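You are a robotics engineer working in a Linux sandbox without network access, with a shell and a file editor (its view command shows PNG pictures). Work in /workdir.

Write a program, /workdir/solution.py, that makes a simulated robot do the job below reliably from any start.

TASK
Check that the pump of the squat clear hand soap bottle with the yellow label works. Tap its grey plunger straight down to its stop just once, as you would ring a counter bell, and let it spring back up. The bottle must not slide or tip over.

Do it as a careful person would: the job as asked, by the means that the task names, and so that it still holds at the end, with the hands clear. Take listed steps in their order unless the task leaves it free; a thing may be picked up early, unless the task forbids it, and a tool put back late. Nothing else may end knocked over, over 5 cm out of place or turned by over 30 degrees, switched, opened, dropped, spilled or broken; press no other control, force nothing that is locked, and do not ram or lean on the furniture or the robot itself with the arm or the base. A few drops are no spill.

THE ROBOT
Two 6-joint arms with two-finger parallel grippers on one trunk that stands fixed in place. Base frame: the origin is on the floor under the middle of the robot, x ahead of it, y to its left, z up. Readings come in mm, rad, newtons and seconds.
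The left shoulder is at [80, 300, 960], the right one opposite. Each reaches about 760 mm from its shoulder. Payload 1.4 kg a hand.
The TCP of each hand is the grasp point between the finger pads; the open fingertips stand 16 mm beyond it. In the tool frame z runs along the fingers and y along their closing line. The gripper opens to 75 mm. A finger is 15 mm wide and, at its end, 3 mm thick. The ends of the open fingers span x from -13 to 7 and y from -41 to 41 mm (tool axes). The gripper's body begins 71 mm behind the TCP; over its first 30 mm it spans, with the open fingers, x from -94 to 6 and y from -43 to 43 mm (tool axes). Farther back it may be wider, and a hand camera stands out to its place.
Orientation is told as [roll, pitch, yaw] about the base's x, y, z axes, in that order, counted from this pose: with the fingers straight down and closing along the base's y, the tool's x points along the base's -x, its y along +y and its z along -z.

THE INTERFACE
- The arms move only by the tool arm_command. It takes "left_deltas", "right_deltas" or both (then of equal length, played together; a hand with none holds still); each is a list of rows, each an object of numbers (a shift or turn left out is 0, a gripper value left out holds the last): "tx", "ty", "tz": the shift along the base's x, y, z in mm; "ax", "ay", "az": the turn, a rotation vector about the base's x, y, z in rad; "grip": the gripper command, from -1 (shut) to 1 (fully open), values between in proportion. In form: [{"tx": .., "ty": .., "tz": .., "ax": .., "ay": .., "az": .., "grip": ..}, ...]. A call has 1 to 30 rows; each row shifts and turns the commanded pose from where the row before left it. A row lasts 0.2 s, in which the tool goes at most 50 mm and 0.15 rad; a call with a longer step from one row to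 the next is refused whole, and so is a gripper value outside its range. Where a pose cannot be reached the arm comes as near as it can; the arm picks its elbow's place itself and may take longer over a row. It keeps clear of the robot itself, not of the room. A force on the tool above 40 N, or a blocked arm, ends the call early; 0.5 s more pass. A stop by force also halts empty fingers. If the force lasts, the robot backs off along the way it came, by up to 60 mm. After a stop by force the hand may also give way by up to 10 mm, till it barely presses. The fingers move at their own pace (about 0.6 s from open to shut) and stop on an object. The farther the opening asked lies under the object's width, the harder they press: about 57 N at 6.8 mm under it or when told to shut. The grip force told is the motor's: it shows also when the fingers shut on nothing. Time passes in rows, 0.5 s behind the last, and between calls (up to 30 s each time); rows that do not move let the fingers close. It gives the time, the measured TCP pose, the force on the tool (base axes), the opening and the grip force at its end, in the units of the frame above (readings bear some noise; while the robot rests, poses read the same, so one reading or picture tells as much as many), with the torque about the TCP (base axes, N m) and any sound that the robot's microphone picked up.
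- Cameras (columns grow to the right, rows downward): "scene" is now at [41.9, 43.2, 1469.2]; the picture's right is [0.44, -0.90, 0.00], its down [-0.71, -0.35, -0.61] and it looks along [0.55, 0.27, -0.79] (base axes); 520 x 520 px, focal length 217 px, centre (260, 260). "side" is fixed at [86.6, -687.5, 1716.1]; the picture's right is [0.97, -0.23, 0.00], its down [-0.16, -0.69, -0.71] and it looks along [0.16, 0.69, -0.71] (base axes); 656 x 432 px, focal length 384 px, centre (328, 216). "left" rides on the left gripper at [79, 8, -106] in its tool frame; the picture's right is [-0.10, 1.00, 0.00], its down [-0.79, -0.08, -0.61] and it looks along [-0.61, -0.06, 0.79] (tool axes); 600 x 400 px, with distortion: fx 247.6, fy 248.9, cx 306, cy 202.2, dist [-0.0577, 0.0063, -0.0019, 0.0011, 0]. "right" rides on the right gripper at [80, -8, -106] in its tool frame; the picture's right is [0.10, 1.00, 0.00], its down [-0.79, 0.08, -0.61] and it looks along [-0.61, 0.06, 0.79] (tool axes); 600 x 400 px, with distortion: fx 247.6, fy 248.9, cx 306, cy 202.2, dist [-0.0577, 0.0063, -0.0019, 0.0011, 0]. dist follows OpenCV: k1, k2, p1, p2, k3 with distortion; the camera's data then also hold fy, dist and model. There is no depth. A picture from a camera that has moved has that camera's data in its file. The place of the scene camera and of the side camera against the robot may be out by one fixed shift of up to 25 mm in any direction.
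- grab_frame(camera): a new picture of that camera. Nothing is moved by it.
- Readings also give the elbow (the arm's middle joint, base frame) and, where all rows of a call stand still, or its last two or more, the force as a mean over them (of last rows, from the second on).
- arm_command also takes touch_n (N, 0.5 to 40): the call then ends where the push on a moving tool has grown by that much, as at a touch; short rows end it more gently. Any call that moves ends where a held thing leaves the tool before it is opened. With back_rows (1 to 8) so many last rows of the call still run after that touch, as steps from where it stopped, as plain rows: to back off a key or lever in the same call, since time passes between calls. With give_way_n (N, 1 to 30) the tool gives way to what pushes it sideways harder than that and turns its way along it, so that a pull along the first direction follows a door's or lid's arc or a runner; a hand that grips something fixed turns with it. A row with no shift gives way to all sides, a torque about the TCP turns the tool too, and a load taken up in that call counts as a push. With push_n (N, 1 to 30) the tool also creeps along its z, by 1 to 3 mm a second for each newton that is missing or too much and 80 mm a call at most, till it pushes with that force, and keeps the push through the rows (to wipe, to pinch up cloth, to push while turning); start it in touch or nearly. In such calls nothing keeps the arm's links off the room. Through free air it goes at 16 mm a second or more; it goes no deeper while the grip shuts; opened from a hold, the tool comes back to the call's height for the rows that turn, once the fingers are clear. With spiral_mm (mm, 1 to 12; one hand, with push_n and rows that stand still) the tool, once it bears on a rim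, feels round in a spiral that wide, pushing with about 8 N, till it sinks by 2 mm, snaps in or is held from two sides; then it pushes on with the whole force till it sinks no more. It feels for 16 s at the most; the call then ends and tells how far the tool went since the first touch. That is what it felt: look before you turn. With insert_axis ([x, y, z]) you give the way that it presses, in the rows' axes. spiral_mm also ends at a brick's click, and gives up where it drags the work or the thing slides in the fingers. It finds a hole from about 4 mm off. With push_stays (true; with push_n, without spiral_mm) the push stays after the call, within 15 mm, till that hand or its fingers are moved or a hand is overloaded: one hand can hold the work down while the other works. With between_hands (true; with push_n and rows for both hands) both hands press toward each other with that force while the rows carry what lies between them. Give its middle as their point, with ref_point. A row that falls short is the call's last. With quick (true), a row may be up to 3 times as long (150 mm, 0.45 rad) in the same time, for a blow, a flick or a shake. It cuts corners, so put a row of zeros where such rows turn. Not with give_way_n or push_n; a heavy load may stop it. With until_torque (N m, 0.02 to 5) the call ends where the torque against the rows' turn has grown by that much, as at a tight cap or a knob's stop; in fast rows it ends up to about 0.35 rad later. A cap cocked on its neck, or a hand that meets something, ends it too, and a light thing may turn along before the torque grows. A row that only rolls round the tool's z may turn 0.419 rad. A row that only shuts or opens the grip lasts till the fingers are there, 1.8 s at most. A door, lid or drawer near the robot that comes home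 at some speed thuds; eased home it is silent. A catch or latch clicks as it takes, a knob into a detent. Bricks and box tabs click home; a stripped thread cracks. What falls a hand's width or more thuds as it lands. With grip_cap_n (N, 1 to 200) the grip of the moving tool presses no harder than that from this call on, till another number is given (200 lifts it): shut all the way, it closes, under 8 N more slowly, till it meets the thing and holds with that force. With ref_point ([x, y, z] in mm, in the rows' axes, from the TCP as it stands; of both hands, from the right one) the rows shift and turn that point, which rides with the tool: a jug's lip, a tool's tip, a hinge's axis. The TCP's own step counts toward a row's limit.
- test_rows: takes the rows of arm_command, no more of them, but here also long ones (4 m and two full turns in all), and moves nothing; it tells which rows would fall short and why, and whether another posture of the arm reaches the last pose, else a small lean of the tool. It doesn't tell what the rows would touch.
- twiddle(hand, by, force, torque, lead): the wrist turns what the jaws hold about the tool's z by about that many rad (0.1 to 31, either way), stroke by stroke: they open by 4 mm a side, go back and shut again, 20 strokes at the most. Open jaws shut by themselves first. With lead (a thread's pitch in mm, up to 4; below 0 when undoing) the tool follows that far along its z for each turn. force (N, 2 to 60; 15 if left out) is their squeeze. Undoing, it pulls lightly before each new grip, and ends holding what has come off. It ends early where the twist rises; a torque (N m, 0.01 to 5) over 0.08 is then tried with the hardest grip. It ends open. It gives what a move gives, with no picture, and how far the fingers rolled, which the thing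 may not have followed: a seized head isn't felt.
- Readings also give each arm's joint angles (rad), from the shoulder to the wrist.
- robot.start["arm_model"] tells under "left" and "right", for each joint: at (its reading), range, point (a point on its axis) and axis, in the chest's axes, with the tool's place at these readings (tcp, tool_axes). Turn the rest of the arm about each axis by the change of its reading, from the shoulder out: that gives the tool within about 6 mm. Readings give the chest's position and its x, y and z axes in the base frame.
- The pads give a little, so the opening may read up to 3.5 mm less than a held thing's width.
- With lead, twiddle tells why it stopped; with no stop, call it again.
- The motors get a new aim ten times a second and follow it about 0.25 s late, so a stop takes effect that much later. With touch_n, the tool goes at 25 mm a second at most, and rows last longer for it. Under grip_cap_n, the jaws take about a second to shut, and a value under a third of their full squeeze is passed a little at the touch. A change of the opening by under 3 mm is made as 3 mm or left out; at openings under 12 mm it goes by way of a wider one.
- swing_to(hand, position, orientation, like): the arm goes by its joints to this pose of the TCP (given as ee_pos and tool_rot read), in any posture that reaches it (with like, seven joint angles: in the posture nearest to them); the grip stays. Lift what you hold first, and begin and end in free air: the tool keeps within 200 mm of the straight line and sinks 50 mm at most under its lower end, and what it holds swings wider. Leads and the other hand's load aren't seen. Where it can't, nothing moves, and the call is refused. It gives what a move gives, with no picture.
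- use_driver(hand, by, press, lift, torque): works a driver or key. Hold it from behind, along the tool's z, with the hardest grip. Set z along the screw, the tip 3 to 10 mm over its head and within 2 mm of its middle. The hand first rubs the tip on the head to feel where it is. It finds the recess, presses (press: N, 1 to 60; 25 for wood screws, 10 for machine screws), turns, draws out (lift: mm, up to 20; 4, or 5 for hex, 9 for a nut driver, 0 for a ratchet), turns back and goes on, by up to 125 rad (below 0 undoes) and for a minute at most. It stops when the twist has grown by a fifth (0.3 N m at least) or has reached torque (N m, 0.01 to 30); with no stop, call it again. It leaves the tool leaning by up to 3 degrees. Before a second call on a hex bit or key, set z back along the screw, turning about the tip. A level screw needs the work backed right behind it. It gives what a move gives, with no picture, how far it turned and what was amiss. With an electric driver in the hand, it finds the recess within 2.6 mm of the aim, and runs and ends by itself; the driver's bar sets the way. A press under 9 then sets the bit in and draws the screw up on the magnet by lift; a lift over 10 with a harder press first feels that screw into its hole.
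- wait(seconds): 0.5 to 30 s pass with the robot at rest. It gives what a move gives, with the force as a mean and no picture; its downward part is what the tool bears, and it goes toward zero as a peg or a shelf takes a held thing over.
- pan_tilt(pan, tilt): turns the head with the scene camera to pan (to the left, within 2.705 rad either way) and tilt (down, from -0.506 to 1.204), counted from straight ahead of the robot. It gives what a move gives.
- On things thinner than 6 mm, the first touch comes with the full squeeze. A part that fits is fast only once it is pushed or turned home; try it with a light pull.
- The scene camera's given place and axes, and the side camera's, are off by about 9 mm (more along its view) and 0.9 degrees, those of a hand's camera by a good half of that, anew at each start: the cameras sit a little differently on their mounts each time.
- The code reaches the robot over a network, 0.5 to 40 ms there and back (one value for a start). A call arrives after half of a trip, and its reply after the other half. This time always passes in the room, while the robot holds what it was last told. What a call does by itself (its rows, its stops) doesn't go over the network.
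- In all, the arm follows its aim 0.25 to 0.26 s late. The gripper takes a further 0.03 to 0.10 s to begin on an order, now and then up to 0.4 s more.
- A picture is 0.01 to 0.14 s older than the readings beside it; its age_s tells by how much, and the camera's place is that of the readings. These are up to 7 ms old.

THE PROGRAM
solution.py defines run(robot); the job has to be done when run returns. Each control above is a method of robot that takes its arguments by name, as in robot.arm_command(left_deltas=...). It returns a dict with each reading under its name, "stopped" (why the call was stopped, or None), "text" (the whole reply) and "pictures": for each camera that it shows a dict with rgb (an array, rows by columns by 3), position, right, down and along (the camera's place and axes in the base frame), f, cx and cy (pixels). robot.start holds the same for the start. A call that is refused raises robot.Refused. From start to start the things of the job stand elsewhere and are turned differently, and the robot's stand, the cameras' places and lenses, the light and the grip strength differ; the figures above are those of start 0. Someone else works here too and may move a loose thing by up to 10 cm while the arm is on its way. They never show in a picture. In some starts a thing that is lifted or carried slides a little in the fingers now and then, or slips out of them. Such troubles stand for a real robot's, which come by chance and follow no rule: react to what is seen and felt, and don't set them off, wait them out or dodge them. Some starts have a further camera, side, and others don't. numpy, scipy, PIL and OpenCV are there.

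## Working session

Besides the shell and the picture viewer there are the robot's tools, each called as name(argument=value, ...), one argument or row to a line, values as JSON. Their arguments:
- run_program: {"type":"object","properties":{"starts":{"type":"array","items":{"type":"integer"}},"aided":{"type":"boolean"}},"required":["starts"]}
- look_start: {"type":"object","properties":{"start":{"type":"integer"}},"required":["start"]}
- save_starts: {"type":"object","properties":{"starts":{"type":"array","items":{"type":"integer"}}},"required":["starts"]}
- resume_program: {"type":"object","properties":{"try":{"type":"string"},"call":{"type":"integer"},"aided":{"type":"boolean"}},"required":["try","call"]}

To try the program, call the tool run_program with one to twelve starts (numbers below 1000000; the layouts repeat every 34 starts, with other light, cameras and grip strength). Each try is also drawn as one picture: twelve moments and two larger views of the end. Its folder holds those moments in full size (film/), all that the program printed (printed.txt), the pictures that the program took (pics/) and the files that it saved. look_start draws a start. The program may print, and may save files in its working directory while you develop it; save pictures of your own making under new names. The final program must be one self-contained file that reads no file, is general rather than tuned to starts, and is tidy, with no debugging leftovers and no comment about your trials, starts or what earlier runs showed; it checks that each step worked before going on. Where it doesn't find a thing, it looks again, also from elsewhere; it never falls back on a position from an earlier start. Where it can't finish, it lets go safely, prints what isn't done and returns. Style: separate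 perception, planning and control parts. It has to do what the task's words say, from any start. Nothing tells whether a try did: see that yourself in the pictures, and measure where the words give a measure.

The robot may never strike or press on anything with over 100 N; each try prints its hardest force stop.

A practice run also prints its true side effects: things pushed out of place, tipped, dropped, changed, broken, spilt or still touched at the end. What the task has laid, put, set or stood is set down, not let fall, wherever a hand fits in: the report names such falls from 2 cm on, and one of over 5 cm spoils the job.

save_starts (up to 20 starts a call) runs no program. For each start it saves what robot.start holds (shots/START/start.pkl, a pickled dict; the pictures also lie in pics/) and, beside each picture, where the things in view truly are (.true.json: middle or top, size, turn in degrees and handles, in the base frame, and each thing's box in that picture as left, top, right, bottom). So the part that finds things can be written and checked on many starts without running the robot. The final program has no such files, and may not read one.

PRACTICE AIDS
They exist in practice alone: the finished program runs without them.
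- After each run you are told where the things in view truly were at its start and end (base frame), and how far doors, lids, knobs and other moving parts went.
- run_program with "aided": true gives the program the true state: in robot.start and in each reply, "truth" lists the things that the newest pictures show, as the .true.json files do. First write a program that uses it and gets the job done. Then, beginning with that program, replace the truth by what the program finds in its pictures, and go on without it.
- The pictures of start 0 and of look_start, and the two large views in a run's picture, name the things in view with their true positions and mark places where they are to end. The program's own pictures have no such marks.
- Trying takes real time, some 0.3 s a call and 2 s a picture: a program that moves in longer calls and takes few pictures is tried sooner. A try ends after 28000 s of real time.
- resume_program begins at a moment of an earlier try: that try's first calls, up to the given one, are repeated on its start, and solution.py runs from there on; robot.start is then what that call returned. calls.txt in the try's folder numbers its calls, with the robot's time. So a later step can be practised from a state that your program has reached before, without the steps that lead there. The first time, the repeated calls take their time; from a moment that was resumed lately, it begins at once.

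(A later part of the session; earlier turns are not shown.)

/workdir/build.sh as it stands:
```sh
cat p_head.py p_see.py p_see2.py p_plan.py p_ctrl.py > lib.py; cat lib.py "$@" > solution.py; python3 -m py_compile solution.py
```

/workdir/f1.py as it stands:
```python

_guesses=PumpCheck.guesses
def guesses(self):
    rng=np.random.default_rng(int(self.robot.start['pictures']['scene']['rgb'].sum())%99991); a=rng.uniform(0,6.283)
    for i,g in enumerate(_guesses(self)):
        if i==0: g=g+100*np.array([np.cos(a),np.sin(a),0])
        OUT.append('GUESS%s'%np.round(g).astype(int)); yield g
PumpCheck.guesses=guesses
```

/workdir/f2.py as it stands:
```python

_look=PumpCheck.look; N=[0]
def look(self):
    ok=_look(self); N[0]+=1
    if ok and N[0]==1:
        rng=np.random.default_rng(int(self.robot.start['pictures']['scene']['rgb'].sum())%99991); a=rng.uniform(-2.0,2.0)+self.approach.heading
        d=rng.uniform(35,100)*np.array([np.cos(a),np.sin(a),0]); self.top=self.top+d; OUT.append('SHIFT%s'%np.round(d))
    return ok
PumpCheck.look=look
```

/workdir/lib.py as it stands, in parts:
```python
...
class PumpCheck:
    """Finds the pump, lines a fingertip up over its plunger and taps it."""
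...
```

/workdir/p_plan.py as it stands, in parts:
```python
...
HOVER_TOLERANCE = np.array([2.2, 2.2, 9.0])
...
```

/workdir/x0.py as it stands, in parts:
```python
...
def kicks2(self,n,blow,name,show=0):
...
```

run_program(
  starts=[25,59,21,31,0,1,2,3,4,5,7,8],
)

```text
start 25: the program ran to its end; ended at 37 s after 40 calls; force stops 0; side effects: none; picture: runs/061_start25/film.png
truly, at the start (base frame, mm): grey hand soap pump middle [683.0, 15.0, 1074.0], slid to -0.0 (shut 0.0, open 12.0); hand soap bottle middle [683.0, 18.0, 980.0], turned 5.0 degrees; utensil drawer middle [557.0, -323.0, 748.0], slid to 0.0 (shut 0.0, open 400.0); odds drawer middle [557.0, 224.0, 748.0], slid to 0.0 (shut 0.0, open 400.0)
truly, at the end (base frame, mm): grey hand soap pump middle [683.0, 15.0, 1074.0], slid to -0.0 (shut 0.0, open 12.0); hand soap bottle middle [683.0, 18.0, 980.0], turned 5.0 degrees; utensil drawer middle [557.0, -323.0, 748.0], slid to 0.0 (shut 0.0, open 400.0)
truly, parts that move: grey hand soap pump slides from 0 (shut) to 12 (open) mm: -0 at the start, -0 to 8.4 on the way, -0 at the end; utensil drawer slides from 0 (shut) to 400 (open) mm: 0 at the start, 0 to 0 on the way, 0 at the end; odds drawer slides from 0 (shut) to 400 (open) mm: 0 at the start, 0 to 0 on the way, 0 at the end
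The plunger went down to its stop.
It sprang back up, and the bottle stands where it stood.
r160 q0.64[ 682   20 1087] | r30 q0.44[-54   5  17] | r30 q0.49[-7 -2 17] | r30 q0.58[ 0  0 19] | HIT l hd4 n5 d9.6 xy[ 0.2 -0.4] Fz8 | up 1.00s | r20 q0.59 s9.4[ 2 -2 -6] | r40 q0.64 s-0.3[-48  -2  10]

start 59: the program ran to its end; ended at 36 s after 40 calls; force stops 0; side effects: none; picture: runs/061_start59/film.png
truly, at the start (base frame, mm): grey hand soap pump middle [683.0, 15.0, 1074.0], slid to -0.0 (shut 0.0, open 12.0); hand soap bottle middle [683.0, 18.0, 980.0], turned 5.0 degrees; utensil drawer middle [557.0, -323.0, 748.0], slid to 0.0 (shut 0.0, open 400.0); odds drawer middle [557.0, 224.0, 748.0], slid to 0.0 (shut 0.0, open 400.0)
truly, at the end (base frame, mm): grey hand soap pump middle [683.0, 15.0, 1074.0], slid to -0.0 (shut 0.0, open 12.0); hand soap bottle middle [683.0, 18.0, 980.0], turned 5.0 degrees; utensil drawer middle [557.0, -323.0, 748.0], slid to 0.0 (shut 0.0, open 400.0)
truly, parts that move: grey hand soap pump slides from 0 (shut) to 12 (open) mm: -0 at the start, -0 to 8.1 on the way, -0 at the end; utensil drawer slides from 0 (shut) to 400 (open) mm: 0 at the start, 0 to 0 on the way, 0 at the end; odds drawer slides from 0 (shut) to 400 (open) mm: 0 at the start, 0 to 0 on the way, 0 at the end
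The plunger went down to its stop.
It sprang back up, and the bottle stands where it stood.
r160 q0.54[ 680   21 1085] | r30 q0.48[-65   8  16] | r30 q0.47[ 0 -2 27] | r30 q0.39[ 1  0 15] | HIT l hd2 n5 d10.2 xy[ 0.7 -1.4] Fz6 | up 1.00s | r20 q0.44 s10.4[ 6 -1 -7] | r40 q0.51 s-1.2[-53  -2  11]

start 21: the program ran to its end; ended at 35 s after 36 calls; force stops 0; side effects: none; picture: runs/061_start21/film.png
truly, at the start (base frame, mm): grey hand soap pump middle [678.0, 60.0, 1074.0], slid to -0.0 (shut 0.0, open 12.0); hand soap bottle middle [679.0, 62.0, 980.0], turned -13.0 degrees; odds drawer middle [507.0, 174.0, 748.0], slid to 0.0 (shut 0.0, open 400.0); utensil drawer middle [507.0, -373.0, 748.0], slid to 0.0 (shut 0.0, open 400.0)
truly, at the end (base frame, mm): grey hand soap pump middle [678.0, 60.0, 1074.0], slid to -0.0 (shut 0.0, open 12.0); hand soap bottle middle [679.0, 62.0, 980.0], turned -13.0 degrees; utensil drawer middle [507.0, -373.0, 748.0], slid to 0.0 (shut 0.0, open 400.0)
truly, parts that move: grey hand soap pump slides from 0 (shut) to 12 (open) mm: -0 at the start, -0 to 8.7 on the way, -0 at the end; odds drawer slides from 0 (shut) to 400 (open) mm: 0 at the start, 0 to 0 on the way, 0 at the end; utensil drawer slides from 0 (shut) to 400 (open) mm: 0 at the start, 0 to 0 on the way, 0 at the end
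The plunger went down to its stop.
It sprang back up, and the bottle stands where it stood.
r160 q0.51[ 679   57 1096] | r30 q0.58[-51  -3  14] | r30 q0.53[ 2 -4 16] | r30 q0.52[ 0  0 16] | HIT l hd11 n5 d11.2 xy[-0.7 -1.5] Fz10 | up 1.10s | r20 q0.57 s8.9[ 0  2 -7] | r40 q0.64 s-0.1[-49   0   7]

start 31: the program ran to its end; ended at 34 s after 32 calls; force stops 0; side effects: none; picture: runs/061_start31/film.png
truly, at the start (base frame, mm): grey hand soap pump middle [671.0, -38.0, 1074.0], slid to -0.0 (shut 0.0, open 12.0); hand soap bottle middle [673.0, -39.0, 980.0], turned -111.0 degrees; utensil drawer middle [557.0, -373.0, 748.0], slid to 0.0 (shut 0.0, open 400.0); odds drawer middle [557.0, 174.0, 748.0], slid to 0.0 (shut 0.0, open 400.0)
truly, at the end (base frame, mm): grey hand soap pump middle [671.0, -38.0, 1074.0], slid to -0.0 (shut 0.0, open 12.0); hand soap bottle middle [673.0, -39.0, 980.0], turned -111.0 degrees; odds drawer middle [557.0, 174.0, 748.0], slid to 0.0 (shut 0.0, open 400.0)
truly, parts that move: grey hand soap pump slides from 0 (shut) to 12 (open) mm: -0 at the start, -0 to 9.4 on the way, -0 at the end; utensil drawer slides from 0 (shut) to 400 (open) mm: 0 at the start, 0 to 0 on the way, 0 at the end; odds drawer slides from 0 (shut) to 400 (open) mm: 0 at the start, 0 to 0 on the way, 0 at the end
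The plunger went down to its stop.
It sprang back up, and the bottle stands where it stood.
r160 q0.71[ 669  -31 1111] | r30 q0.54[-56   3  12] | r30 q0.55[-2  5 17] | r30 q0.47[ 3  0 20] | HIT r hd-8 n5 d14.5 xy[ 0.1 -0.3] Fz5 | up 1.00s | r20 q0.56 s9.9[ 5 -2 -8] | r40 q0.57 s0.4[-46  -1  31]

start 0: the program ran to its end; ended at 40 s after 32 calls; force stops 0; side effects: none; picture: runs/061_start0/film.png
truly, at the start (base frame, mm): grey hand soap pump middle [380.0, 193.0, 1074.0], slid to -0.0 (shut 0.0, open 12.0); hand soap bottle middle [378.0, 192.0, 980.0], turned 113.0 degrees; odds drawer middle [507.0, 174.0, 748.0], slid to 0.0 (shut 0.0, open 400.0); utensil drawer middle [507.0, -373.0, 748.0], slid to 0.0 (shut 0.0, open 400.0)
truly, at the end (base frame, mm): grey hand soap pump middle [380.0, 193.0, 1074.0], slid to -0.0 (shut 0.0, open 12.0); hand soap bottle middle [378.0, 192.0, 980.0], turned 113.0 degrees; odds drawer middle [507.0, 174.0, 748.0], slid to 0.0 (shut 0.0, open 400.0)
truly, parts that move: grey hand soap pump slides from 0 (shut) to 12 (open) mm: -0 at the start, -0 to 12 on the way, -0 at the end; odds drawer slides from 0 (shut) to 400 (open) mm: 0 at the start, 0 to 0 on the way, 0 at the end; utensil drawer slides from 0 (shut) to 400 (open) mm: 0 at the start, 0 to 0 on the way, 0 at the end
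The plunger went down to its stop.
It sprang back up, and the bottle stands where it stood.
r160 q0.75[ 383  182 1072] | r30 q0.58[-51   2  19] | r30 q0.58[-3  2 12] | r30 q0.55[ 1 -2 18] | HIT r hd112 n5 d16.2 xy[2.8 0.8] Fz9 | up 0.90s | r20 q0.56 s12.6[  4  -2 -11] | r40 q0.63 s2.1[-49  -2  10]

start 1: the program ran to its end; ended at 28 s after 27 calls; force stops 0; side effects: none; picture: runs/061_start1/film.png
truly, at the start (base frame, mm): grey hand soap pump middle [500.0, 87.0, 1074.0], slid to -0.0 (shut 0.0, open 12.0); hand soap bottle middle [499.0, 85.0, 980.0], turned 165.0 degrees; odds drawer middle [507.0, 174.0, 748.0], slid to 0.0 (shut 0.0, open 400.0); utensil drawer middle [507.0, -373.0, 748.0], slid to 0.0 (shut 0.0, open 400.0)
truly, at the end (base frame, mm): grey hand soap pump middle [500.0, 87.0, 1074.0], slid to -0.0 (shut 0.0, open 12.0); hand soap bottle middle [499.0, 85.0, 980.0], turned 165.0 degrees; utensil drawer middle [507.0, -373.0, 748.0], slid to 0.0 (shut 0.0, open 400.0)
truly, parts that move: grey hand soap pump slides from 0 (shut) to 12 (open) mm: -0 at the start, -0 to 12 on the way, -0 at the end; odds drawer slides from 0 (shut) to 400 (open) mm: 0 at the start, 0 to 0 on the way, 0 at the end; utensil drawer slides from 0 (shut) to 400 (open) mm: 0 at the start, 0 to 0 on the way, 0 at the end
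The plunger went down to its stop.
It sprang back up, and the bottle stands where it stood.
r160 q0.69[ 499   76 1092] | r30 q0.52[-52  -4  23] | r30 q0.55[ 0 -2 16] | HIT l hd25 n5 d14.0 xy[-0.4 -0.1] Fz12 | up 0.90s | r20 q0.56 s12.4[ -1  -1 -11] | r40 q0.48 s1.1[-47  -3  14]

start 2: the program ran to its end; ended at 33 s after 32 calls; force stops 0; side effects: none; picture: runs/061_start2/film.png
truly, at the start (base frame, mm): grey hand soap pump middle [498.0, -20.0, 1074.0], slid to -0.0 (shut 0.0, open 12.0); hand soap bottle middle [499.0, -18.0, 980.0], turned -37.0 degrees; utensil drawer middle [657.0, -323.0, 748.0], slid to 0.0 (shut 0.0, open 400.0); odds drawer middle [657.0, 224.0, 748.0], slid to 0.0 (shut 0.0, open 400.0)
truly, at the end (base frame, mm): grey hand soap pump middle [498.0, -20.0, 1074.0], slid to -0.0 (shut 0.0, open 12.0); hand soap bottle middle [499.0, -18.0, 980.0], turned -37.0 degrees; odds drawer middle [657.0, 224.0, 748.0], slid to 0.0 (shut 0.0, open 400.0)
truly, parts that move: grey hand soap pump slides from 0 (shut) to 12 (open) mm: -0 at the start, -0 to 12 on the way, -0 at the end; utensil drawer slides from 0 (shut) to 400 (open) mm: 0 at the start, 0 to 0 on the way, 0 at the end; odds drawer slides from 0 (shut) to 400 (open) mm: 0 at the start, 0 to 0 on the way, 0 at the end
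The plunger went down to its stop.
It sprang back up, and the bottle stands where it stood.
r160 q0.73[ 503  -24 1076] | r30 q0.60[-53  -2  17] | r30 q0.61[-1  2 18] | r30 q0.62[ 1  1 19] | HIT r hd-24 n5 d14.6 xy[-0.2  4.1] Fz10 | up 1.00s | r20 q0.64 s11.8[ -2   2 -11] | r40 q0.66 s0.5[-47  -2  16]

start 3: the program ran to its end; ended at 31 s after 27 calls; force stops 0; side effects: none; picture: runs/061_start3/film.png
truly, at the start (base frame, mm): grey hand soap pump middle [531.0, 35.0, 1074.0], slid to -0.0 (shut 0.0, open 12.0); hand soap bottle middle [532.0, 37.0, 980.0], turned -20.0 degrees; odds drawer middle [507.0, 174.0, 748.0], slid to 0.0 (shut 0.0, open 400.0); utensil drawer middle [507.0, -373.0, 748.0], slid to 0.0 (shut 0.0, open 400.0)
truly, at the end (base frame, mm): grey hand soap pump middle [531.0, 35.0, 1074.0], slid to -0.0 (shut 0.0, open 12.0); hand soap bottle middle [532.0, 37.0, 980.0], turned -20.0 degrees; utensil drawer middle [507.0, -373.0, 748.0], slid to 0.0 (shut 0.0, open 400.0)
truly, parts that move: grey hand soap pump slides from 0 (shut) to 12 (open) mm: -0 at the start, -0 to 12 on the way, -0 at the end; odds drawer slides from 0 (shut) to 400 (open) mm: 0 at the start, 0 to 0 on the way, 0 at the end; utensil drawer slides from 0 (shut) to 400 (open) mm: 0 at the start, 0 to 0 on the way, 0 at the end
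The plunger went down to its stop.
It sprang back up, and the bottle stands where it stood.
r160 q0.67[ 530   33 1089] | r30 q0.52[-55   1  22] | r30 q0.48[-1  0 18] | HIT l hd26 n5 d14.5 xy[-0.4 -2.3] Fz10 | up 1.10s | r20 q0.57 s12.0[ -5  -3 -10] | r40 q0.58 s1.0[-48  -5  10]

start 4: the program ran to its end; ended at 32 s after 32 calls; force stops 0; side effects: none; picture: runs/061_start4/film.png
truly, at the start (base frame, mm): grey hand soap pump middle [513.0, 28.0, 1074.0], slid to -0.0 (shut 0.0, open 12.0); hand soap bottle middle [511.0, 27.0, 980.0], turned 109.0 degrees; utensil drawer middle [607.0, -373.0, 748.0], slid to 0.0 (shut 0.0, open 400.0); odds drawer middle [607.0, 174.0, 748.0], slid to 0.0 (shut 0.0, open 400.0)
truly, at the end (base frame, mm): grey hand soap pump middle [513.0, 28.0, 1074.0], slid to -0.0 (shut 0.0, open 12.0); hand soap bottle middle [511.0, 27.0, 980.0], turned 109.0 degrees; utensil drawer middle [607.0, -373.0, 748.0], slid to 0.0 (shut 0.0, open 400.0)
truly, parts that move: grey hand soap pump slides from 0 (shut) to 12 (open) mm: -0 at the start, -0 to 12 on the way, -0 at the end; utensil drawer slides from 0 (shut) to 400 (open) mm: 0 at the start, 0 to 0 on the way, 0 at the end; odds drawer slides from 0 (shut) to 400 (open) mm: 0 at the start, 0 to 0 on the way, 0 at the end
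The plunger went down to its stop.
It sprang back up, and the bottle stands where it stood.
r160 q0.77[ 513   23 1094] | r30 q0.50[-45   0  15] | r30 q0.55[-6 -3 18] | r30 q0.59[ 2 -1 16] | HIT l hd25 n5 d15.4 xy[-1.9 -2.2] Fz11 | up 1.00s | r20 q0.64 s12.6[  1   0 -11] | r40 q0.52 s0.9[-48   2  16]

start 5: the program ran to its end; ended at 32 s after 34 calls; force stops 0; side effects: none; picture: runs/061_start5/film.png
truly, at the start (base frame, mm): grey hand soap pump middle [516.0, -136.0, 1074.0], slid to -0.0 (shut 0.0, open 12.0); hand soap bottle middle [514.0, -136.0, 980.0], turned 98.0 degrees; utensil drawer middle [557.0, -373.0, 748.0], slid to 0.0 (shut 0.0, open 400.0); odds drawer middle [557.0, 174.0, 748.0], slid to 0.0 (shut 0.0, open 400.0)
truly, at the end (base frame, mm): grey hand soap pump middle [517.0, -136.0, 1074.0], slid to -0.0 (shut 0.0, open 12.0); hand soap bottle middle [514.0, -136.0, 980.0], turned 98.0 degrees; odds drawer middle [557.0, 174.0, 748.0], slid to 0.0 (shut 0.0, open 400.0)
truly, parts that move: grey hand soap pump slides from 0 (shut) to 12 (open) mm: -0 at the start, -0 to 12 on the way, -0 at the end; utensil drawer slides from 0 (shut) to 400 (open) mm: 0 at the start, 0 to 0 on the way, 0 at the end; odds drawer slides from 0 (shut) to 400 (open) mm: 0 at the start, 0 to 0 on the way, 0 at the end
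The plunger went down to its stop.
It sprang back up, and the bottle stands where it stood.
r160 q0.73[ 516 -136 1095] | r30 q0.50[-46  -2  14] | r30 q0.44[ 0  3 22] | r30 q0.54[ 1  1 14] | HIT r hd-32 n5 d14.4 xy[-0.3  4.8] Fz11 | up 1.00s | r20 q0.55 s12.6[  2   3 -10] | r40 q0.59 s1.3[-48   2  11]

start 7: the program ran to its end; ended at 36 s after 38 calls; force stops 0; side effects: none; picture: runs/061_start7/film.png
truly, at the start (base frame, mm): grey hand soap pump middle [594.0, 47.0, 1074.0], slid to -0.0 (shut 0.0, open 12.0); hand soap bottle middle [596.0, 47.0, 980.0], turned -101.0 degrees; odds drawer middle [507.0, 174.0, 748.0], slid to 0.0 (shut 0.0, open 400.0); utensil drawer middle [507.0, -373.0, 748.0], slid to 0.0 (shut 0.0, open 400.0)
truly, at the end (base frame, mm): grey hand soap pump middle [594.0, 47.0, 1074.0], slid to -0.0 (shut 0.0, open 12.0); hand soap bottle middle [596.0, 47.0, 980.0], turned -101.0 degrees; utensil drawer middle [507.0, -373.0, 748.0], slid to 0.0 (shut 0.0, open 400.0)
truly, parts that move: grey hand soap pump slides from 0 (shut) to 12 (open) mm: -0 at the start, -0 to 12 on the way, -0 at the end; odds drawer slides from 0 (shut) to 400 (open) mm: 0 at the start, 0 to 0 on the way, 0 at the end; utensil drawer slides from 0 (shut) to 400 (open) mm: 0 at the start, 0 to 0 on the way, 0 at the end
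The plunger went down to its stop.
It sprang back up, and the bottle stands where it stood.
r160 q0.63[ 596   35 1107] | r30 q0.56[-44  -8  21] | r30 q0.57[-2 -3 14] | r30 q0.55[ 0 -1 16] | HIT l hd26 n5 d17.7 xy[-1.1 -2.7] Fz10 | up 1.00s | r20 q0.56 s12.1[ -1   0 -11] | r40 q0.61 s0.6[-47   1  11]

start 8: the program ran to its end; ended at 33 s after 30 calls; force stops 0; side effects: none; picture: runs/061_start8/film.png
truly, at the start (base frame, mm): grey hand soap pump middle [464.0, -98.0, 1074.0], slid to -0.0 (shut 0.0, open 12.0); hand soap bottle middle [465.0, -96.0, 980.0], turned -16.0 degrees; odds drawer middle [507.0, 174.0, 748.0], slid to 0.0 (shut 0.0, open 400.0); utensil drawer middle [507.0, -373.0, 748.0], slid to 0.0 (shut 0.0, open 400.0)
truly, at the end (base frame, mm): grey hand soap pump middle [464.0, -98.0, 1074.0], slid to -0.0 (shut 0.0, open 12.0); hand soap bottle middle [465.0, -96.0, 980.0], turned -16.0 degrees; odds drawer middle [507.0, 174.0, 748.0], slid to 0.0 (shut 0.0, open 400.0)
truly, parts that move: grey hand soap pump slides from 0 (shut) to 12 (open) mm: -0 at the start, -0 to 12 on the way, -0 at the end; odds drawer slides from 0 (shut) to 400 (open) mm: 0 at the start, 0 to 0 on the way, 0 at the end; utensil drawer slides from 0 (shut) to 400 (open) mm: 0 at the start, 0 to 0 on the way, 0 at the end
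The plunger went down to its stop.
It sprang back up, and the bottle stands where it stood.
r160 q0.70[ 468 -101 1068] | r30 q0.61[-62  -2  21] | r30 q0.55[ 0 -3 16] | r30 q0.47[-1  0 23] | HIT r hd-26 n5 d12.2 xy[-1.3  2. ] Fz13 | up 1.00s | r20 q0.56 s10.6[ -7   2 -10] | r40 q0.54 s1.0[-49   2  19]
```

```bash
cd /workdir && cat > x1.py <<'EOF'
GAP=18; TOL=HOVER_TOLERANCE
def tap(self): kicks2(self,15,real_blow,'new')
PumpCheck.tap=tap
EOF
sh build.sh x0.py x1.py
```

```text
(no output)
```

run_program(
  starts=[25,59,31,6,1],
  aided=true,
)

```text
start 25: the program ran to its end; ended at 72 s after 74 calls; force stops 0; side effects: spilled 23 ml or g; something was spilt; picture: runs/062_start25/film.png
truly, at the start (base frame, mm): grey hand soap pump middle [683.0, 15.0, 1074.0], slid to -0.0 (shut 0.0, open 12.0); hand soap bottle middle [683.0, 18.0, 980.0], turned 5.0 degrees; utensil drawer middle [557.0, -323.0, 748.0], slid to 0.0 (shut 0.0, open 400.0); odds drawer middle [557.0, 224.0, 748.0], slid to 0.0 (shut 0.0, open 400.0)
truly, at the end (base frame, mm): grey hand soap pump middle [684.0, 16.0, 1074.0], slid to -0.0 (shut 0.0, open 12.0); hand soap bottle middle [683.0, 18.0, 980.0], turned 5.0 degrees; utensil drawer middle [557.0, -323.0, 748.0], slid to 0.0 (shut 0.0, open 400.0)
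truly, parts that move: grey hand soap pump slides from 0 (shut) to 12 (open) mm: -0 at the start, -0 to 9.4 on the way, -0 at the end; utensil drawer slides from 0 (shut) to 400 (open) mm: 0 at the start, 0 to 0 on the way, 0 at the end; odds drawer slides from 0 (shut) to 400 (open) mm: 0 at the start, 0 to 0 on the way, 0 at the end
new l r691 dip8 bend26 str0.977 n15 stops0 held [7.6 7.7 8.5 9.4] nudges [10  1  4] d [  0.5  -1.6 -33.5] [1.  0.6 5. ] 
Not done: end

start 59: the program ran to its end; ended at 81 s after 87 calls; force stops 0; side effects: spilled 24 ml or g; something was spilt; picture: runs/062_start59/film.png
truly, at the start (base frame, mm): grey hand soap pump middle [683.0, 15.0, 1074.0], slid to -0.0 (shut 0.0, open 12.0); hand soap bottle middle [683.0, 18.0, 980.0], turned 5.0 degrees; utensil drawer middle [557.0, -323.0, 748.0], slid to 0.0 (shut 0.0, open 400.0); odds drawer middle [557.0, 224.0, 748.0], slid to 0.0 (shut 0.0, open 400.0)
truly, at the end (base frame, mm): grey hand soap pump middle [684.0, 15.0, 1074.0], slid to -0.0 (shut 0.0, open 12.0); hand soap bottle middle [684.0, 18.0, 980.0], turned 5.0 degrees; utensil drawer middle [557.0, -323.0, 748.0], slid to 0.0 (shut 0.0, open 400.0)
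truly, parts that move: grey hand soap pump slides from 0 (shut) to 12 (open) mm: -0 at the start, -0 to 10.1 on the way, -0 at the end; utensil drawer slides from 0 (shut) to 400 (open) mm: 0 at the start, 0 to 0 on the way, 0 at the end; odds drawer slides from 0 (shut) to 400 (open) mm: 0 at the start, 0 to 0 on the way, 0 at the end
new l r691 dip8 bend26 str0.977 n15 stops0 held [ 6.6  7.4  8.1 10.1] nudges [6 3 4 2] d [  0.3  -1.4 -29.4] [1.  1.5 5.4] 
Not done: end

start 31: the program ran to its end; ended at 79 s after 81 calls; force stops 0; side effects: spilled 24 ml or g; something was spilt; picture: runs/062_start31/film.png
truly, at the start (base frame, mm): grey hand soap pump middle [671.0, -38.0, 1074.0], slid to -0.0 (shut 0.0, open 12.0); hand soap bottle middle [673.0, -39.0, 980.0], turned -111.0 degrees; utensil drawer middle [557.0, -373.0, 748.0], slid to 0.0 (shut 0.0, open 400.0); odds drawer middle [557.0, 174.0, 748.0], slid to 0.0 (shut 0.0, open 400.0)
truly, at the end (base frame, mm): grey hand soap pump middle [671.0, -38.0, 1074.0], slid to -0.0 (shut 0.0, open 12.0); hand soap bottle middle [673.0, -39.0, 980.0], turned -111.0 degrees; odds drawer middle [557.0, 174.0, 748.0], slid to 0.0 (shut 0.0, open 400.0)
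truly, parts that move: grey hand soap pump slides from 0 (shut) to 12 (open) mm: -0 at the start, -0 to 10.7 on the way, -0 at the end; utensil drawer slides from 0 (shut) to 400 (open) mm: 0 at the start, 0 to 0 on the way, 0 at the end; odds drawer slides from 0 (shut) to 400 (open) mm: 0 at the start, 0 to 0 on the way, 0 at the end
new r r663 dip8 bend31 str0.964 n15 stops0 held [ 8.7  8.8  9.4 10.7] nudges [4 4 7] d [  0.4  -0.4 -32.8] [1.2 1.3 5.1] 
Not done: end

start 6: the program ran to its end; ended at 71 s after 66 calls; force stops 0; side effects: spilled 22 ml or g; something was spilt; picture: runs/062_start6/film.png
truly, at the start (base frame, mm): grey hand soap pump middle [643.0, 19.0, 1074.0], slid to -0.0 (shut 0.0, open 12.0); hand soap bottle middle [645.0, 20.0, 980.0], turned -76.0 degrees; odds drawer middle [507.0, 174.0, 748.0], slid to 0.0 (shut 0.0, open 400.0); utensil drawer middle [507.0, -373.0, 748.0], slid to 0.0 (shut 0.0, open 400.0)
truly, at the end (base frame, mm): grey hand soap pump middle [643.0, 20.0, 1074.0], slid to -0.0 (shut 0.0, open 12.0); hand soap bottle middle [645.0, 20.0, 980.0], turned -75.0 degrees; utensil drawer middle [507.0, -373.0, 748.0], slid to 0.0 (shut 0.0, open 400.0)
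truly, parts that move: grey hand soap pump slides from 0 (shut) to 12 (open) mm: -0 at the start, -0 to 12 on the way, -0 at the end; odds drawer slides from 0 (shut) to 400 (open) mm: 0 at the start, 0 to 0 on the way, 0 at the end; utensil drawer slides from 0 (shut) to 400 (open) mm: 0 at the start, 0 to 0 on the way, 0 at the end
new l r651 dip8 bend40 str0.964 n15 stops0 held [ 9.6 10.3 11.2 12. ] nudges [6 6 3] d [ -0.6  -2.  -32.4] [0.6 0.7 5.2] 
Not done: end

start 1: the program ran to its end; ended at 69 s after 68 calls; force stops 0; side effects: spilled 22 ml or g; something was spilt; picture: runs/062_start1/film.png
truly, at the start (base frame, mm): grey hand soap pump middle [500.0, 87.0, 1074.0], slid to -0.0 (shut 0.0, open 12.0); hand soap bottle middle [499.0, 85.0, 980.0], turned 165.0 degrees; odds drawer middle [507.0, 174.0, 748.0], slid to 0.0 (shut 0.0, open 400.0); utensil drawer middle [507.0, -373.0, 748.0], slid to 0.0 (shut 0.0, open 400.0)
truly, at the end (base frame, mm): grey hand soap pump middle [500.0, 87.0, 1074.0], slid to -0.0 (shut 0.0, open 12.0); hand soap bottle middle [499.0, 85.0, 980.0], turned 165.0 degrees; utensil drawer middle [507.0, -373.0, 748.0], slid to 0.0 (shut 0.0, open 400.0)
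truly, parts that move: grey hand soap pump slides from 0 (shut) to 12 (open) mm: -0 at the start, -0 to 12 on the way, -0 at the end; odds drawer slides from 0 (shut) to 400 (open) mm: 0 at the start, 0 to 0 on the way, 0 at the end; utensil drawer slides from 0 (shut) to 400 (open) mm: 0 at the start, 0 to 0 on the way, 0 at the end
new l r489 dip12 bend51 str0.815 n15 stops0 held [12. 12. 12. 12.] nudges [ 2 13] d [ -0.9  -0.2 -36.9] [0.9 1.4 3.5] 
Not done: end
```

```bash
cd /workdir && sh build.sh hook.py f2.py
```

```text
(no output)
```

run_program(
  starts=[9,10,11,12,13,6],
)

```text
start 9: the program ran to its end; ended at 29 s after 30 calls; force stops 0; side effects: none; picture: runs/063_start9/film.png
truly, at the start (base frame, mm): grey hand soap pump middle [542.0, -162.0, 1074.0], slid to -0.0 (shut 0.0, open 12.0); hand soap bottle middle [541.0, -160.0, 980.0], turned 19.0 degrees; utensil drawer middle [557.0, -373.0, 748.0], slid to 0.0 (shut 0.0, open 400.0); odds drawer middle [557.0, 174.0, 748.0], slid to 0.0 (shut 0.0, open 400.0)
truly, at the end (base frame, mm): grey hand soap pump middle [542.0, -162.0, 1074.0], slid to -0.0 (shut 0.0, open 12.0); hand soap bottle middle [541.0, -160.0, 980.0], turned 19.0 degrees; odds drawer middle [557.0, 174.0, 748.0], slid to 0.0 (shut 0.0, open 400.0)
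truly, parts that move: grey hand soap pump slides from 0 (shut) to 12 (open) mm: -0 at the start, -0 to 12 on the way, -0 at the end; utensil drawer slides from 0 (shut) to 400 (open) mm: 0 at the start, 0 to 0 on the way, 0 at the end; odds drawer slides from 0 (shut) to 400 (open) mm: 0 at the start, 0 to 0 on the way, 0 at the end
The plunger went down to its stop.
It sprang back up, and the bottle stands where it stood.
r160 q0.68[ 542 -158 1086] | SHIFT[28. 23.  0.] | r30 q0.52[-48  30  28] | r30 q0.49[-1  3 13] | r30 q0.58[-1  0 16] | HIT r hd-36 n5 d14.8 xy[-2.6  1.6] Fz12 | up 0.90s | r20 q0.63 s12.8[ -4   1 -10] | r40 q0.57 s2.5[-43   6  14]

start 10: the program ran to its end; ended at 39 s after 53 calls; force stops 0; side effects: none; picture: runs/063_start10/film.png
truly, at the start (base frame, mm): grey hand soap pump middle [566.0, 13.0, 1074.0], slid to -0.0 (shut 0.0, open 12.0); hand soap bottle middle [567.0, 15.0, 980.0], turned -24.0 degrees; utensil drawer middle [707.0, -373.0, 748.0], slid to 0.0 (shut 0.0, open 400.0); odds drawer middle [707.0, 174.0, 748.0], slid to 0.0 (shut 0.0, open 400.0)
truly, at the end (base frame, mm): grey hand soap pump middle [566.0, 13.0, 1074.0], slid to -0.0 (shut 0.0, open 12.0); hand soap bottle middle [567.0, 15.0, 980.0], turned -24.0 degrees; utensil drawer middle [707.0, -373.0, 748.0], slid to 0.0 (shut 0.0, open 400.0)
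truly, parts that move: grey hand soap pump slides from 0 (shut) to 12 (open) mm: -0 at the start, -0 to 12 on the way, -0 at the end; utensil drawer slides from 0 (shut) to 400 (open) mm: 0 at the start, 0 to 0 on the way, 0 at the end; odds drawer slides from 0 (shut) to 400 (open) mm: 0 at the start, 0 to 0 on the way, 0 at the end
The plunger went down to its stop.
It sprang back up, and the bottle stands where it stood.
r160 q0.71[ 565   11 1088] | SHIFT[42. -6.  0.] | r30 q0.44[-23 -23  27] | r30 q0.45[-2 -2 15] | r30 q0.61[ 4  0 17] | r30 q0.52[ 1  1 13] | HIT l hd22 n5 d15.5 xy[ 0.2 -0.4] Fz12 | up 1.00s | r20 q0.58 s12.3[ -1   2 -11] | r40 q0.49 s0.4[-47  -4  14]

start 11: the program ran to its end; ended at 14 s after 12 calls; force stops 0; side effects: none; picture: runs/063_start11/film.png
truly, at the start (base frame, mm): grey hand soap pump middle [580.0, 96.0, 1074.0], slid to -0.0 (shut 0.0, open 12.0); hand soap bottle middle [580.0, 98.0, 980.0], turned 8.0 degrees; odds drawer middle [507.0, 224.0, 748.0], slid to 0.0 (shut 0.0, open 400.0); utensil drawer middle [507.0, -323.0, 748.0], slid to 0.0 (shut 0.0, open 400.0)
truly, at the end (base frame, mm): grey hand soap pump middle [580.0, 96.0, 1074.0], slid to -0.0 (shut 0.0, open 12.0); hand soap bottle middle [580.0, 98.0, 980.0], turned 8.0 degrees; utensil drawer middle [507.0, -323.0, 748.0], slid to 0.0 (shut 0.0, open 400.0)
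truly, parts that move: grey hand soap pump slides from 0 (shut) to 12 (open) mm: -0 at the start, -0 to -0 on the way, -0 at the end; odds drawer slides from 0 (shut) to 400 (open) mm: 0 at the start, 0 to 0 on the way, 0 at the end; utensil drawer slides from 0 (shut) to 400 (open) mm: 0 at the start, 0 to 0 on the way, 0 at the end
Not done: the left arm cannot reach its way
r160 q0.65[ 578   97 1088] | SHIFT[ 70. -19.   0.]

start 12: the program ran to its end; ended at 47 s after 43 calls; force stops 0; side effects: none; picture: runs/063_start12/film.png
truly, at the start (base frame, mm): grey hand soap pump middle [530.0, -1.0, 1074.0], slid to -0.0 (shut 0.0, open 12.0); hand soap bottle middle [531.0, -3.0, 980.0], turned -153.0 degrees; odds drawer middle [507.0, 374.0, 748.0], slid to 0.0 (shut 0.0, open 400.0)
truly, at the end (base frame, mm): grey hand soap pump middle [530.0, -1.0, 1074.0], slid to -0.0 (shut 0.0, open 12.0); hand soap bottle middle [531.0, -3.0, 980.0], turned -153.0 degrees; odds drawer middle [507.0, 374.0, 748.0], slid to 0.0 (shut 0.0, open 400.0)
truly, parts that move: grey hand soap pump slides from 0 (shut) to 12 (open) mm: -0 at the start, -0 to 12 on the way, -0 at the end; odds drawer slides from 0 (shut) to 400 (open) mm: 0 at the start, 0 to 0 on the way, 0 at the end; utensil drawer slides from 0 (shut) to 400 (open) mm: 0 at the start, 0 to 0 on the way, 0 at the end
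The plunger went down to its stop.
It sprang back up, and the bottle stands where it stood.
r160 q0.79[ 529   -1 1091] | SHIFT[42.  7.  0.] | r30 q0.38[-15  22  24] | r160 q0.77[ 531   -4 1090] | r30 q0.48[-51  -2  24] | r30 q0.57[ 0  2 17] | r30 q0.51[-1  0 18] | HIT r hd-24 n5 d15.4 xy[-0.9  2.4] Fz12 | up 1.00s | r20 q0.53 s12.8[ -2   0 -10] | r40 q0.54 s1.1[-51   2  17]

start 13: the program ran to its end; ended at 38 s after 39 calls; force stops 0; side effects: none; picture: runs/063_start13/film.png
truly, at the start (base frame, mm): grey hand soap pump middle [476.0, 79.0, 1074.0], slid to -0.0 (shut 0.0, open 12.0); hand soap bottle middle [474.0, 77.0, 980.0], turned 142.0 degrees; odds drawer middle [507.0, 174.0, 748.0], slid to 0.0 (shut 0.0, open 400.0); utensil drawer middle [507.0, -373.0, 748.0], slid to 0.0 (shut 0.0, open 400.0)
truly, at the end (base frame, mm): grey hand soap pump middle [476.0, 79.0, 1074.0], slid to -0.0 (shut 0.0, open 12.0); hand soap bottle middle [474.0, 77.0, 980.0], turned 143.0 degrees; utensil drawer middle [507.0, -373.0, 748.0], slid to 0.0 (shut 0.0, open 400.0)
truly, parts that move: grey hand soap pump slides from 0 (shut) to 12 (open) mm: -0 at the start, -0 to 12 on the way, -0 at the end; odds drawer slides from 0 (shut) to 400 (open) mm: 0 at the start, 0 to 0 on the way, 0 at the end; utensil drawer slides from 0 (shut) to 400 (open) mm: 0 at the start, 0 to 0 on the way, 0 at the end
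The plunger went down to its stop.
It sprang back up, and the bottle stands where it stood.
r160 q0.55[ 470   70 1091] | SHIFT[33. 27.  0.] | r30 q0.31[-33  14  19] | r160 q0.59[ 474   70 1091] | r30 q0.45[-54  -2  21] | r30 q0.34[-1 -2 19] | r30 q0.42[ 2 -1 15] | HIT l hd23 n5 d13.7 xy[-0.2 -0.1] Fz12 | up 1.00s | r20 q0.55 s12.0[ -1  -2 -10] | r40 q0.40 s1.8[-40  -2  14]

start 6: the program ran to its end; ended at 16 s after 12 calls; force stops 0; side effects: none; picture: runs/063_start6/film.png
truly, at the start (base frame, mm): grey hand soap pump middle [643.0, 19.0, 1074.0], slid to -0.0 (shut 0.0, open 12.0); hand soap bottle middle [645.0, 20.0, 980.0], turned -76.0 degrees; odds drawer middle [507.0, 174.0, 748.0], slid to 0.0 (shut 0.0, open 400.0); utensil drawer middle [507.0, -373.0, 748.0], slid to 0.0 (shut 0.0, open 400.0)
truly, at the end (base frame, mm): grey hand soap pump middle [643.0, 19.0, 1074.0], slid to -0.0 (shut 0.0, open 12.0); hand soap bottle middle [645.0, 20.0, 980.0], turned -76.0 degrees; utensil drawer middle [507.0, -373.0, 748.0], slid to 0.0 (shut 0.0, open 400.0)
truly, parts that move: grey hand soap pump slides from 0 (shut) to 12 (open) mm: -0 at the start, -0 to -0 on the way, -0 at the end; odds drawer slides from 0 (shut) to 400 (open) mm: 0 at the start, 0 to 0 on the way, 0 at the end; utensil drawer slides from 0 (shut) to 400 (open) mm: 0 at the start, 0 to 0 on the way, 0 at the end
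Not done: the left arm cannot reach its way
r160 q0.57[ 648   20 1082] | SHIFT[ 53. -85.   0.]
```

```bash
cd /workdir && sh build.sh hook.py f1.py
```

```text
(no output)
```

run_program(
  starts=[16,17,18,20,22,23,24,26],
)

```text
start 16: the program ran to its end; ended at 51 s after 57 calls; force stops 0; side effects: none; picture: runs/064_start16/film.png
truly, at the start (base frame, mm): grey hand soap pump middle [583.0, 58.0, 1074.0], slid to -0.0 (shut 0.0, open 12.0); hand soap bottle middle [586.0, 58.0, 980.0], turned -94.0 degrees; utensil drawer middle [557.0, -373.0, 748.0], slid to 0.0 (shut 0.0, open 400.0); odds drawer middle [557.0, 174.0, 748.0], slid to 0.0 (shut 0.0, open 400.0)
truly, at the end (base frame, mm): grey hand soap pump middle [584.0, 58.0, 1074.0], slid to -0.0 (shut 0.0, open 12.0); hand soap bottle middle [586.0, 58.0, 980.0], turned -94.0 degrees
truly, parts that move: grey hand soap pump slides from 0 (shut) to 12 (open) mm: -0 at the start, -0 to 12 on the way, -0 at the end; utensil drawer slides from 0 (shut) to 400 (open) mm: 0 at the start, 0 to 0 on the way, 0 at the end; odds drawer slides from 0 (shut) to 400 (open) mm: 0 at the start, 0 to 0 on the way, 0 at the end
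The plunger went down to its stop.
It sprang back up, and the bottle stands where it stood.
GUESS[ 523  -38 1084] | r160 q0.60[ 585   46 1056] | r160 q0.67[ 585   50 1100] | r30 q0.58[-51   0  23] | r30 q0.47[-5 -5 16] | r30 q0.55[ 4  0 19] | r30 q0.57[ 2  2 18] | r30 q0.49[ 3  0 16] | HIT l hd26 n5 d16.7 xy[-0.5  0.8] Fz14 | up 1.00s | r20 q0.63 s12.5[  2   1 -10] | r40 q0.45 s0.5[-51  -4   9]

start 17: the program ran to its end; ended at 32 s after 28 calls; force stops 0; side effects: none; picture: runs/064_start17/film.png
truly, at the start (base frame, mm): grey hand soap pump middle [507.0, 11.0, 1074.0], slid to -0.0 (shut 0.0, open 12.0); hand soap bottle middle [506.0, 9.0, 980.0], turned 158.0 degrees; utensil drawer middle [607.0, -373.0, 748.0], slid to 0.0 (shut 0.0, open 400.0); odds drawer middle [607.0, 174.0, 748.0], slid to 0.0 (shut 0.0, open 400.0)
truly, at the end (base frame, mm): grey hand soap pump middle [507.0, 11.0, 1074.0], slid to -0.0 (shut 0.0, open 12.0); hand soap bottle middle [506.0, 9.0, 980.0], turned 158.0 degrees; odds drawer middle [607.0, 174.0, 748.0], slid to 0.0 (shut 0.0, open 400.0)
truly, parts that move: grey hand soap pump slides from 0 (shut) to 12 (open) mm: -0 at the start, -0 to 12 on the way, -0 at the end; utensil drawer slides from 0 (shut) to 400 (open) mm: 0 at the start, 0 to 0 on the way, 0 at the end; odds drawer slides from 0 (shut) to 400 (open) mm: 0 at the start, 0 to 0 on the way, 0 at the end
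The plunger went down to its stop.
It sprang back up, and the bottle stands where it stood.
GUESS[ 500  -89 1084] | r160 q0.76[ 503   10 1086] | r160 q0.83[ 504   12 1087] | r30 q0.59[-56  -3  22] | r30 q0.52[-2  1 18] | HIT r hd-17 n5 d14.7 xy[0.4 5.2] Fz13 | up 1.00s | r20 q0.59 s12.1[ -3   5 -11] | r40 q0.62 s-0.1[-50   4  12]

start 18: the program ran to its end; ended at 34 s after 33 calls; force stops 0; side effects: none; picture: runs/064_start18/film.png
truly, at the start (base frame, mm): grey hand soap pump middle [506.0, 162.0, 1074.0], slid to -0.0 (shut 0.0, open 12.0); hand soap bottle middle [506.0, 165.0, 980.0], turned 5.0 degrees; utensil drawer middle [557.0, -373.0, 748.0], slid to 0.0 (shut 0.0, open 400.0); odds drawer middle [557.0, 174.0, 748.0], slid to 0.0 (shut 0.0, open 400.0)
truly, at the end (base frame, mm): grey hand soap pump middle [506.0, 162.0, 1074.0], slid to -0.0 (shut 0.0, open 12.0); hand soap bottle middle [506.0, 165.0, 980.0], turned 5.0 degrees; utensil drawer middle [557.0, -373.0, 748.0], slid to 0.0 (shut 0.0, open 400.0)
truly, parts that move: grey hand soap pump slides from 0 (shut) to 12 (open) mm: -0 at the start, -0 to 12 on the way, -0 at the end; utensil drawer slides from 0 (shut) to 400 (open) mm: 0 at the start, 0 to 0 on the way, 0 at the end; odds drawer slides from 0 (shut) to 400 (open) mm: 0 at the start, 0 to 0 on the way, 0 at the end
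The plunger went down to its stop.
It sprang back up, and the bottle stands where it stood.
GUESS[ 519  285 1084] | r160 q0.79[ 504  168 1075] | r160 q0.78[ 505  168 1075] | r30 q0.68[-54   4  20] | r30 q0.67[-5 -1 18] | r30 q0.63[ 1  1 16] | HIT l hd36 n5 d13.7 xy[ 1.1 -4. ] Fz13 | up 0.90s | r20 q0.76 s12.3[  3  -1 -10] | r40 q0.72 s0.2[-48   0  16]

start 20: the program ran to its end; ended at 34 s after 32 calls; force stops 0; side effects: none; picture: runs/064_start20/film.png
truly, at the start (base frame, mm): grey hand soap pump middle [489.0, 24.0, 1074.0], slid to -0.0 (shut 0.0, open 12.0); hand soap bottle middle [492.0, 24.0, 980.0], turned -94.0 degrees; odds drawer middle [507.0, 174.0, 748.0], slid to 0.0 (shut 0.0, open 400.0); utensil drawer middle [507.0, -373.0, 748.0], slid to 0.0 (shut 0.0, open 400.0)
truly, at the end (base frame, mm): grey hand soap pump middle [489.0, 24.0, 1074.0], slid to -0.0 (shut 0.0, open 12.0); hand soap bottle middle [492.0, 24.0, 980.0], turned -94.0 degrees; utensil drawer middle [507.0, -373.0, 748.0], slid to 0.0 (shut 0.0, open 400.0)
truly, parts that move: grey hand soap pump slides from 0 (shut) to 12 (open) mm: -0 at the start, -0 to 12 on the way, -0 at the end; odds drawer slides from 0 (shut) to 400 (open) mm: 0 at the start, 0 to 0 on the way, 0 at the end; utensil drawer slides from 0 (shut) to 400 (open) mm: 0 at the start, 0 to 0 on the way, 0 at the end
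The plunger went down to its stop.
It sprang back up, and the bottle stands where it stood.
GUESS[ 401    4 1084] | r160 q0.62[ 494   30 1072] | r160 q0.58[ 495   28 1072] | r30 q0.49[-58   2  22] | r30 q0.43[-1 -1 14] | HIT l hd24 n5 d13.8 xy[ 1.2 -2.6] Fz14 | up 1.00s | r20 q0.45 s12.7[  3  -2 -11] | r40 q0.57 s0.6[-48  -1  12]

start 22: the program ran to its end; ended at 41 s after 47 calls; force stops 0; side effects: none; picture: runs/064_start22/film.png
truly, at the start (base frame, mm): grey hand soap pump middle [558.0, 22.0, 1074.0], slid to -0.0 (shut 0.0, open 12.0); hand soap bottle middle [557.0, 24.0, 980.0], turned 33.0 degrees; utensil drawer middle [607.0, -373.0, 748.0], slid to 0.0 (shut 0.0, open 400.0); odds drawer middle [607.0, 174.0, 748.0], slid to 0.0 (shut 0.0, open 400.0)
truly, at the end (base frame, mm): grey hand soap pump middle [558.0, 22.0, 1074.0], slid to -0.0 (shut 0.0, open 12.0); hand soap bottle middle [557.0, 24.0, 980.0], turned 33.0 degrees; odds drawer middle [607.0, 174.0, 748.0], slid to 0.0 (shut 0.0, open 400.0)
truly, parts that move: grey hand soap pump slides from 0 (shut) to 12 (open) mm: -0 at the start, -0 to 12 on the way, -0 at the end; utensil drawer slides from 0 (shut) to 400 (open) mm: 0 at the start, 0 to 0 on the way, 0 at the end; odds drawer slides from 0 (shut) to 400 (open) mm: 0 at the start, 0 to 0 on the way, 0 at the end
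The plunger went down to its stop.
It sprang back up, and the bottle stands where it stood.
GUESS[ 530  -76 1084] | r160 q0.76[ 552   27 1094] | r160 q0.78[ 554   29 1091] | r30 q0.55[-55  -2  25] | r30 q0.47[ 1  1 33] | r30 q0.62[-1 -1 17] | HIT r hd-18 n5 d15.3 xy[-0.6  2.1] Fz12 | up 1.00s | r20 q0.58 s12.4[ -1   0 -11] | r40 q0.59 s0.7[-51   5  14]

start 23: the program ran to its end; ended at 35 s after 39 calls; force stops 0; side effects: none; picture: runs/064_start23/film.png
truly, at the start (base frame, mm): grey hand soap pump middle [469.0, 110.0, 1074.0], slid to -0.0 (shut 0.0, open 12.0); hand soap bottle middle [467.0, 108.0, 980.0], turned 137.0 degrees; odds drawer middle [507.0, 224.0, 748.0], slid to 0.0 (shut 0.0, open 400.0); utensil drawer middle [507.0, -323.0, 748.0], slid to 0.0 (shut 0.0, open 400.0)
truly, at the end (base frame, mm): grey hand soap pump middle [469.0, 110.0, 1074.0], slid to -0.0 (shut 0.0, open 12.0); hand soap bottle middle [467.0, 108.0, 980.0], turned 137.0 degrees; utensil drawer middle [507.0, -323.0, 748.0], slid to 0.0 (shut 0.0, open 400.0)
truly, parts that move: grey hand soap pump slides from 0 (shut) to 12 (open) mm: -0 at the start, -0 to 12 on the way, -0 at the end; odds drawer slides from 0 (shut) to 400 (open) mm: 0 at the start, 0 to 0 on the way, 0 at the end; utensil drawer slides from 0 (shut) to 400 (open) mm: 0 at the start, 0 to 0 on the way, 0 at the end
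The plunger went down to its stop.
It sprang back up, and the bottle stands where it stood.
GUESS[ 529   53 1084] | r160 q0.57[ 470  114 1075] | r160 q0.74[ 469  113 1068] | r30 q0.52[-60  -2  26] | r30 q0.62[-1  2 16] | r30 q0.58[ 1  0 20] | HIT l hd27 n5 d12.7 xy[-2.4  0.6] Fz12 | up 0.90s | r20 q0.55 s13.3[ 4  5 -9] | r40 q0.48 s1.5[-37   1  23]

start 24: the program ran to its end; ended at 35 s after 37 calls; force stops 0; side effects: none; picture: runs/064_start24/film.png
truly, at the start (base frame, mm): grey hand soap pump middle [525.0, 158.0, 1074.0], slid to -0.0 (shut 0.0, open 12.0); hand soap bottle middle [524.0, 160.0, 980.0], turned 34.0 degrees; odds drawer middle [507.0, 224.0, 748.0], slid to 0.0 (shut 0.0, open 400.0); utensil drawer middle [507.0, -323.0, 748.0], slid to 0.0 (shut 0.0, open 400.0)
truly, at the end (base frame, mm): grey hand soap pump middle [525.0, 158.0, 1074.0], slid to -0.0 (shut 0.0, open 12.0); hand soap bottle middle [524.0, 160.0, 980.0], turned 34.0 degrees; utensil drawer middle [507.0, -323.0, 748.0], slid to 0.0 (shut 0.0, open 400.0); odds drawer middle [507.0, 224.0, 748.0], slid to 0.0 (shut 0.0, open 400.0)
truly, parts that move: grey hand soap pump slides from 0 (shut) to 12 (open) mm: -0 at the start, -0 to 12 on the way, -0 at the end; odds drawer slides from 0 (shut) to 400 (open) mm: 0 at the start, 0 to 0 on the way, 0 at the end; utensil drawer slides from 0 (shut) to 400 (open) mm: 0 at the start, 0 to 0 on the way, 0 at the end
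The plunger went down to its stop.
It sprang back up, and the bottle stands where it stood.
GUESS[ 440   81 1084] | r160 q0.73[ 523  145 1101] | r160 q0.68[ 526  152 1101] | r30 q0.55[-43   0  19] | r30 q0.61[-4 -3 13] | r30 q0.46[ 1  0 15] | HIT l hd34 n5 d16.1 xy[ 0.5 -1.9] Fz11 | up 0.90s | r20 q0.61 s12.5[  1   0 -10] | r40 q0.54 s1.7[-41  -1  17]

start 26: the program ran to its end; ended at 39 s after 39 calls; force stops 0; side effects: none; picture: runs/064_start26/film.png
truly, at the start (base frame, mm): grey hand soap pump middle [561.0, 29.0, 1074.0], slid to -0.0 (shut 0.0, open 12.0); hand soap bottle middle [559.0, 30.0, 980.0], turned 69.0 degrees; utensil drawer middle [557.0, -373.0, 748.0], slid to 0.0 (shut 0.0, open 400.0); odds drawer middle [557.0, 174.0, 748.0], slid to 0.0 (shut 0.0, open 400.0)
truly, at the end (base frame, mm): grey hand soap pump middle [561.0, 29.0, 1074.0], slid to -0.0 (shut 0.0, open 12.0); hand soap bottle middle [559.0, 30.0, 980.0], turned 69.0 degrees; odds drawer middle [557.0, 174.0, 748.0], slid to 0.0 (shut 0.0, open 400.0)
truly, parts that move: grey hand soap pump slides from 0 (shut) to 12 (open) mm: -0 at the start, -0 to 12 on the way, -0 at the end; utensil drawer slides from 0 (shut) to 400 (open) mm: 0 at the start, 0 to 0 on the way, 0 at the end; odds drawer slides from 0 (shut) to 400 (open) mm: 0 at the start, 0 to 0 on the way, 0 at the end
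The plunger went down to its stop.
It sprang back up, and the bottle stands where it stood.
GUESS[ 582  -59 1084] | r160 q0.74[ 559   28 1082] | r160 q0.69[ 557   28 1084] | r30 q0.55[-58  -5  23] | r30 q0.55[-3  1 19] | r30 q0.56[-1  0 20] | HIT r hd-19 n5 d14.9 xy[-0.8  1.7] Fz8 | up 1.00s | r20 q0.58 s11.8[  2   0 -10] | r40 q0.63 s0.5[-43   3  11]
```

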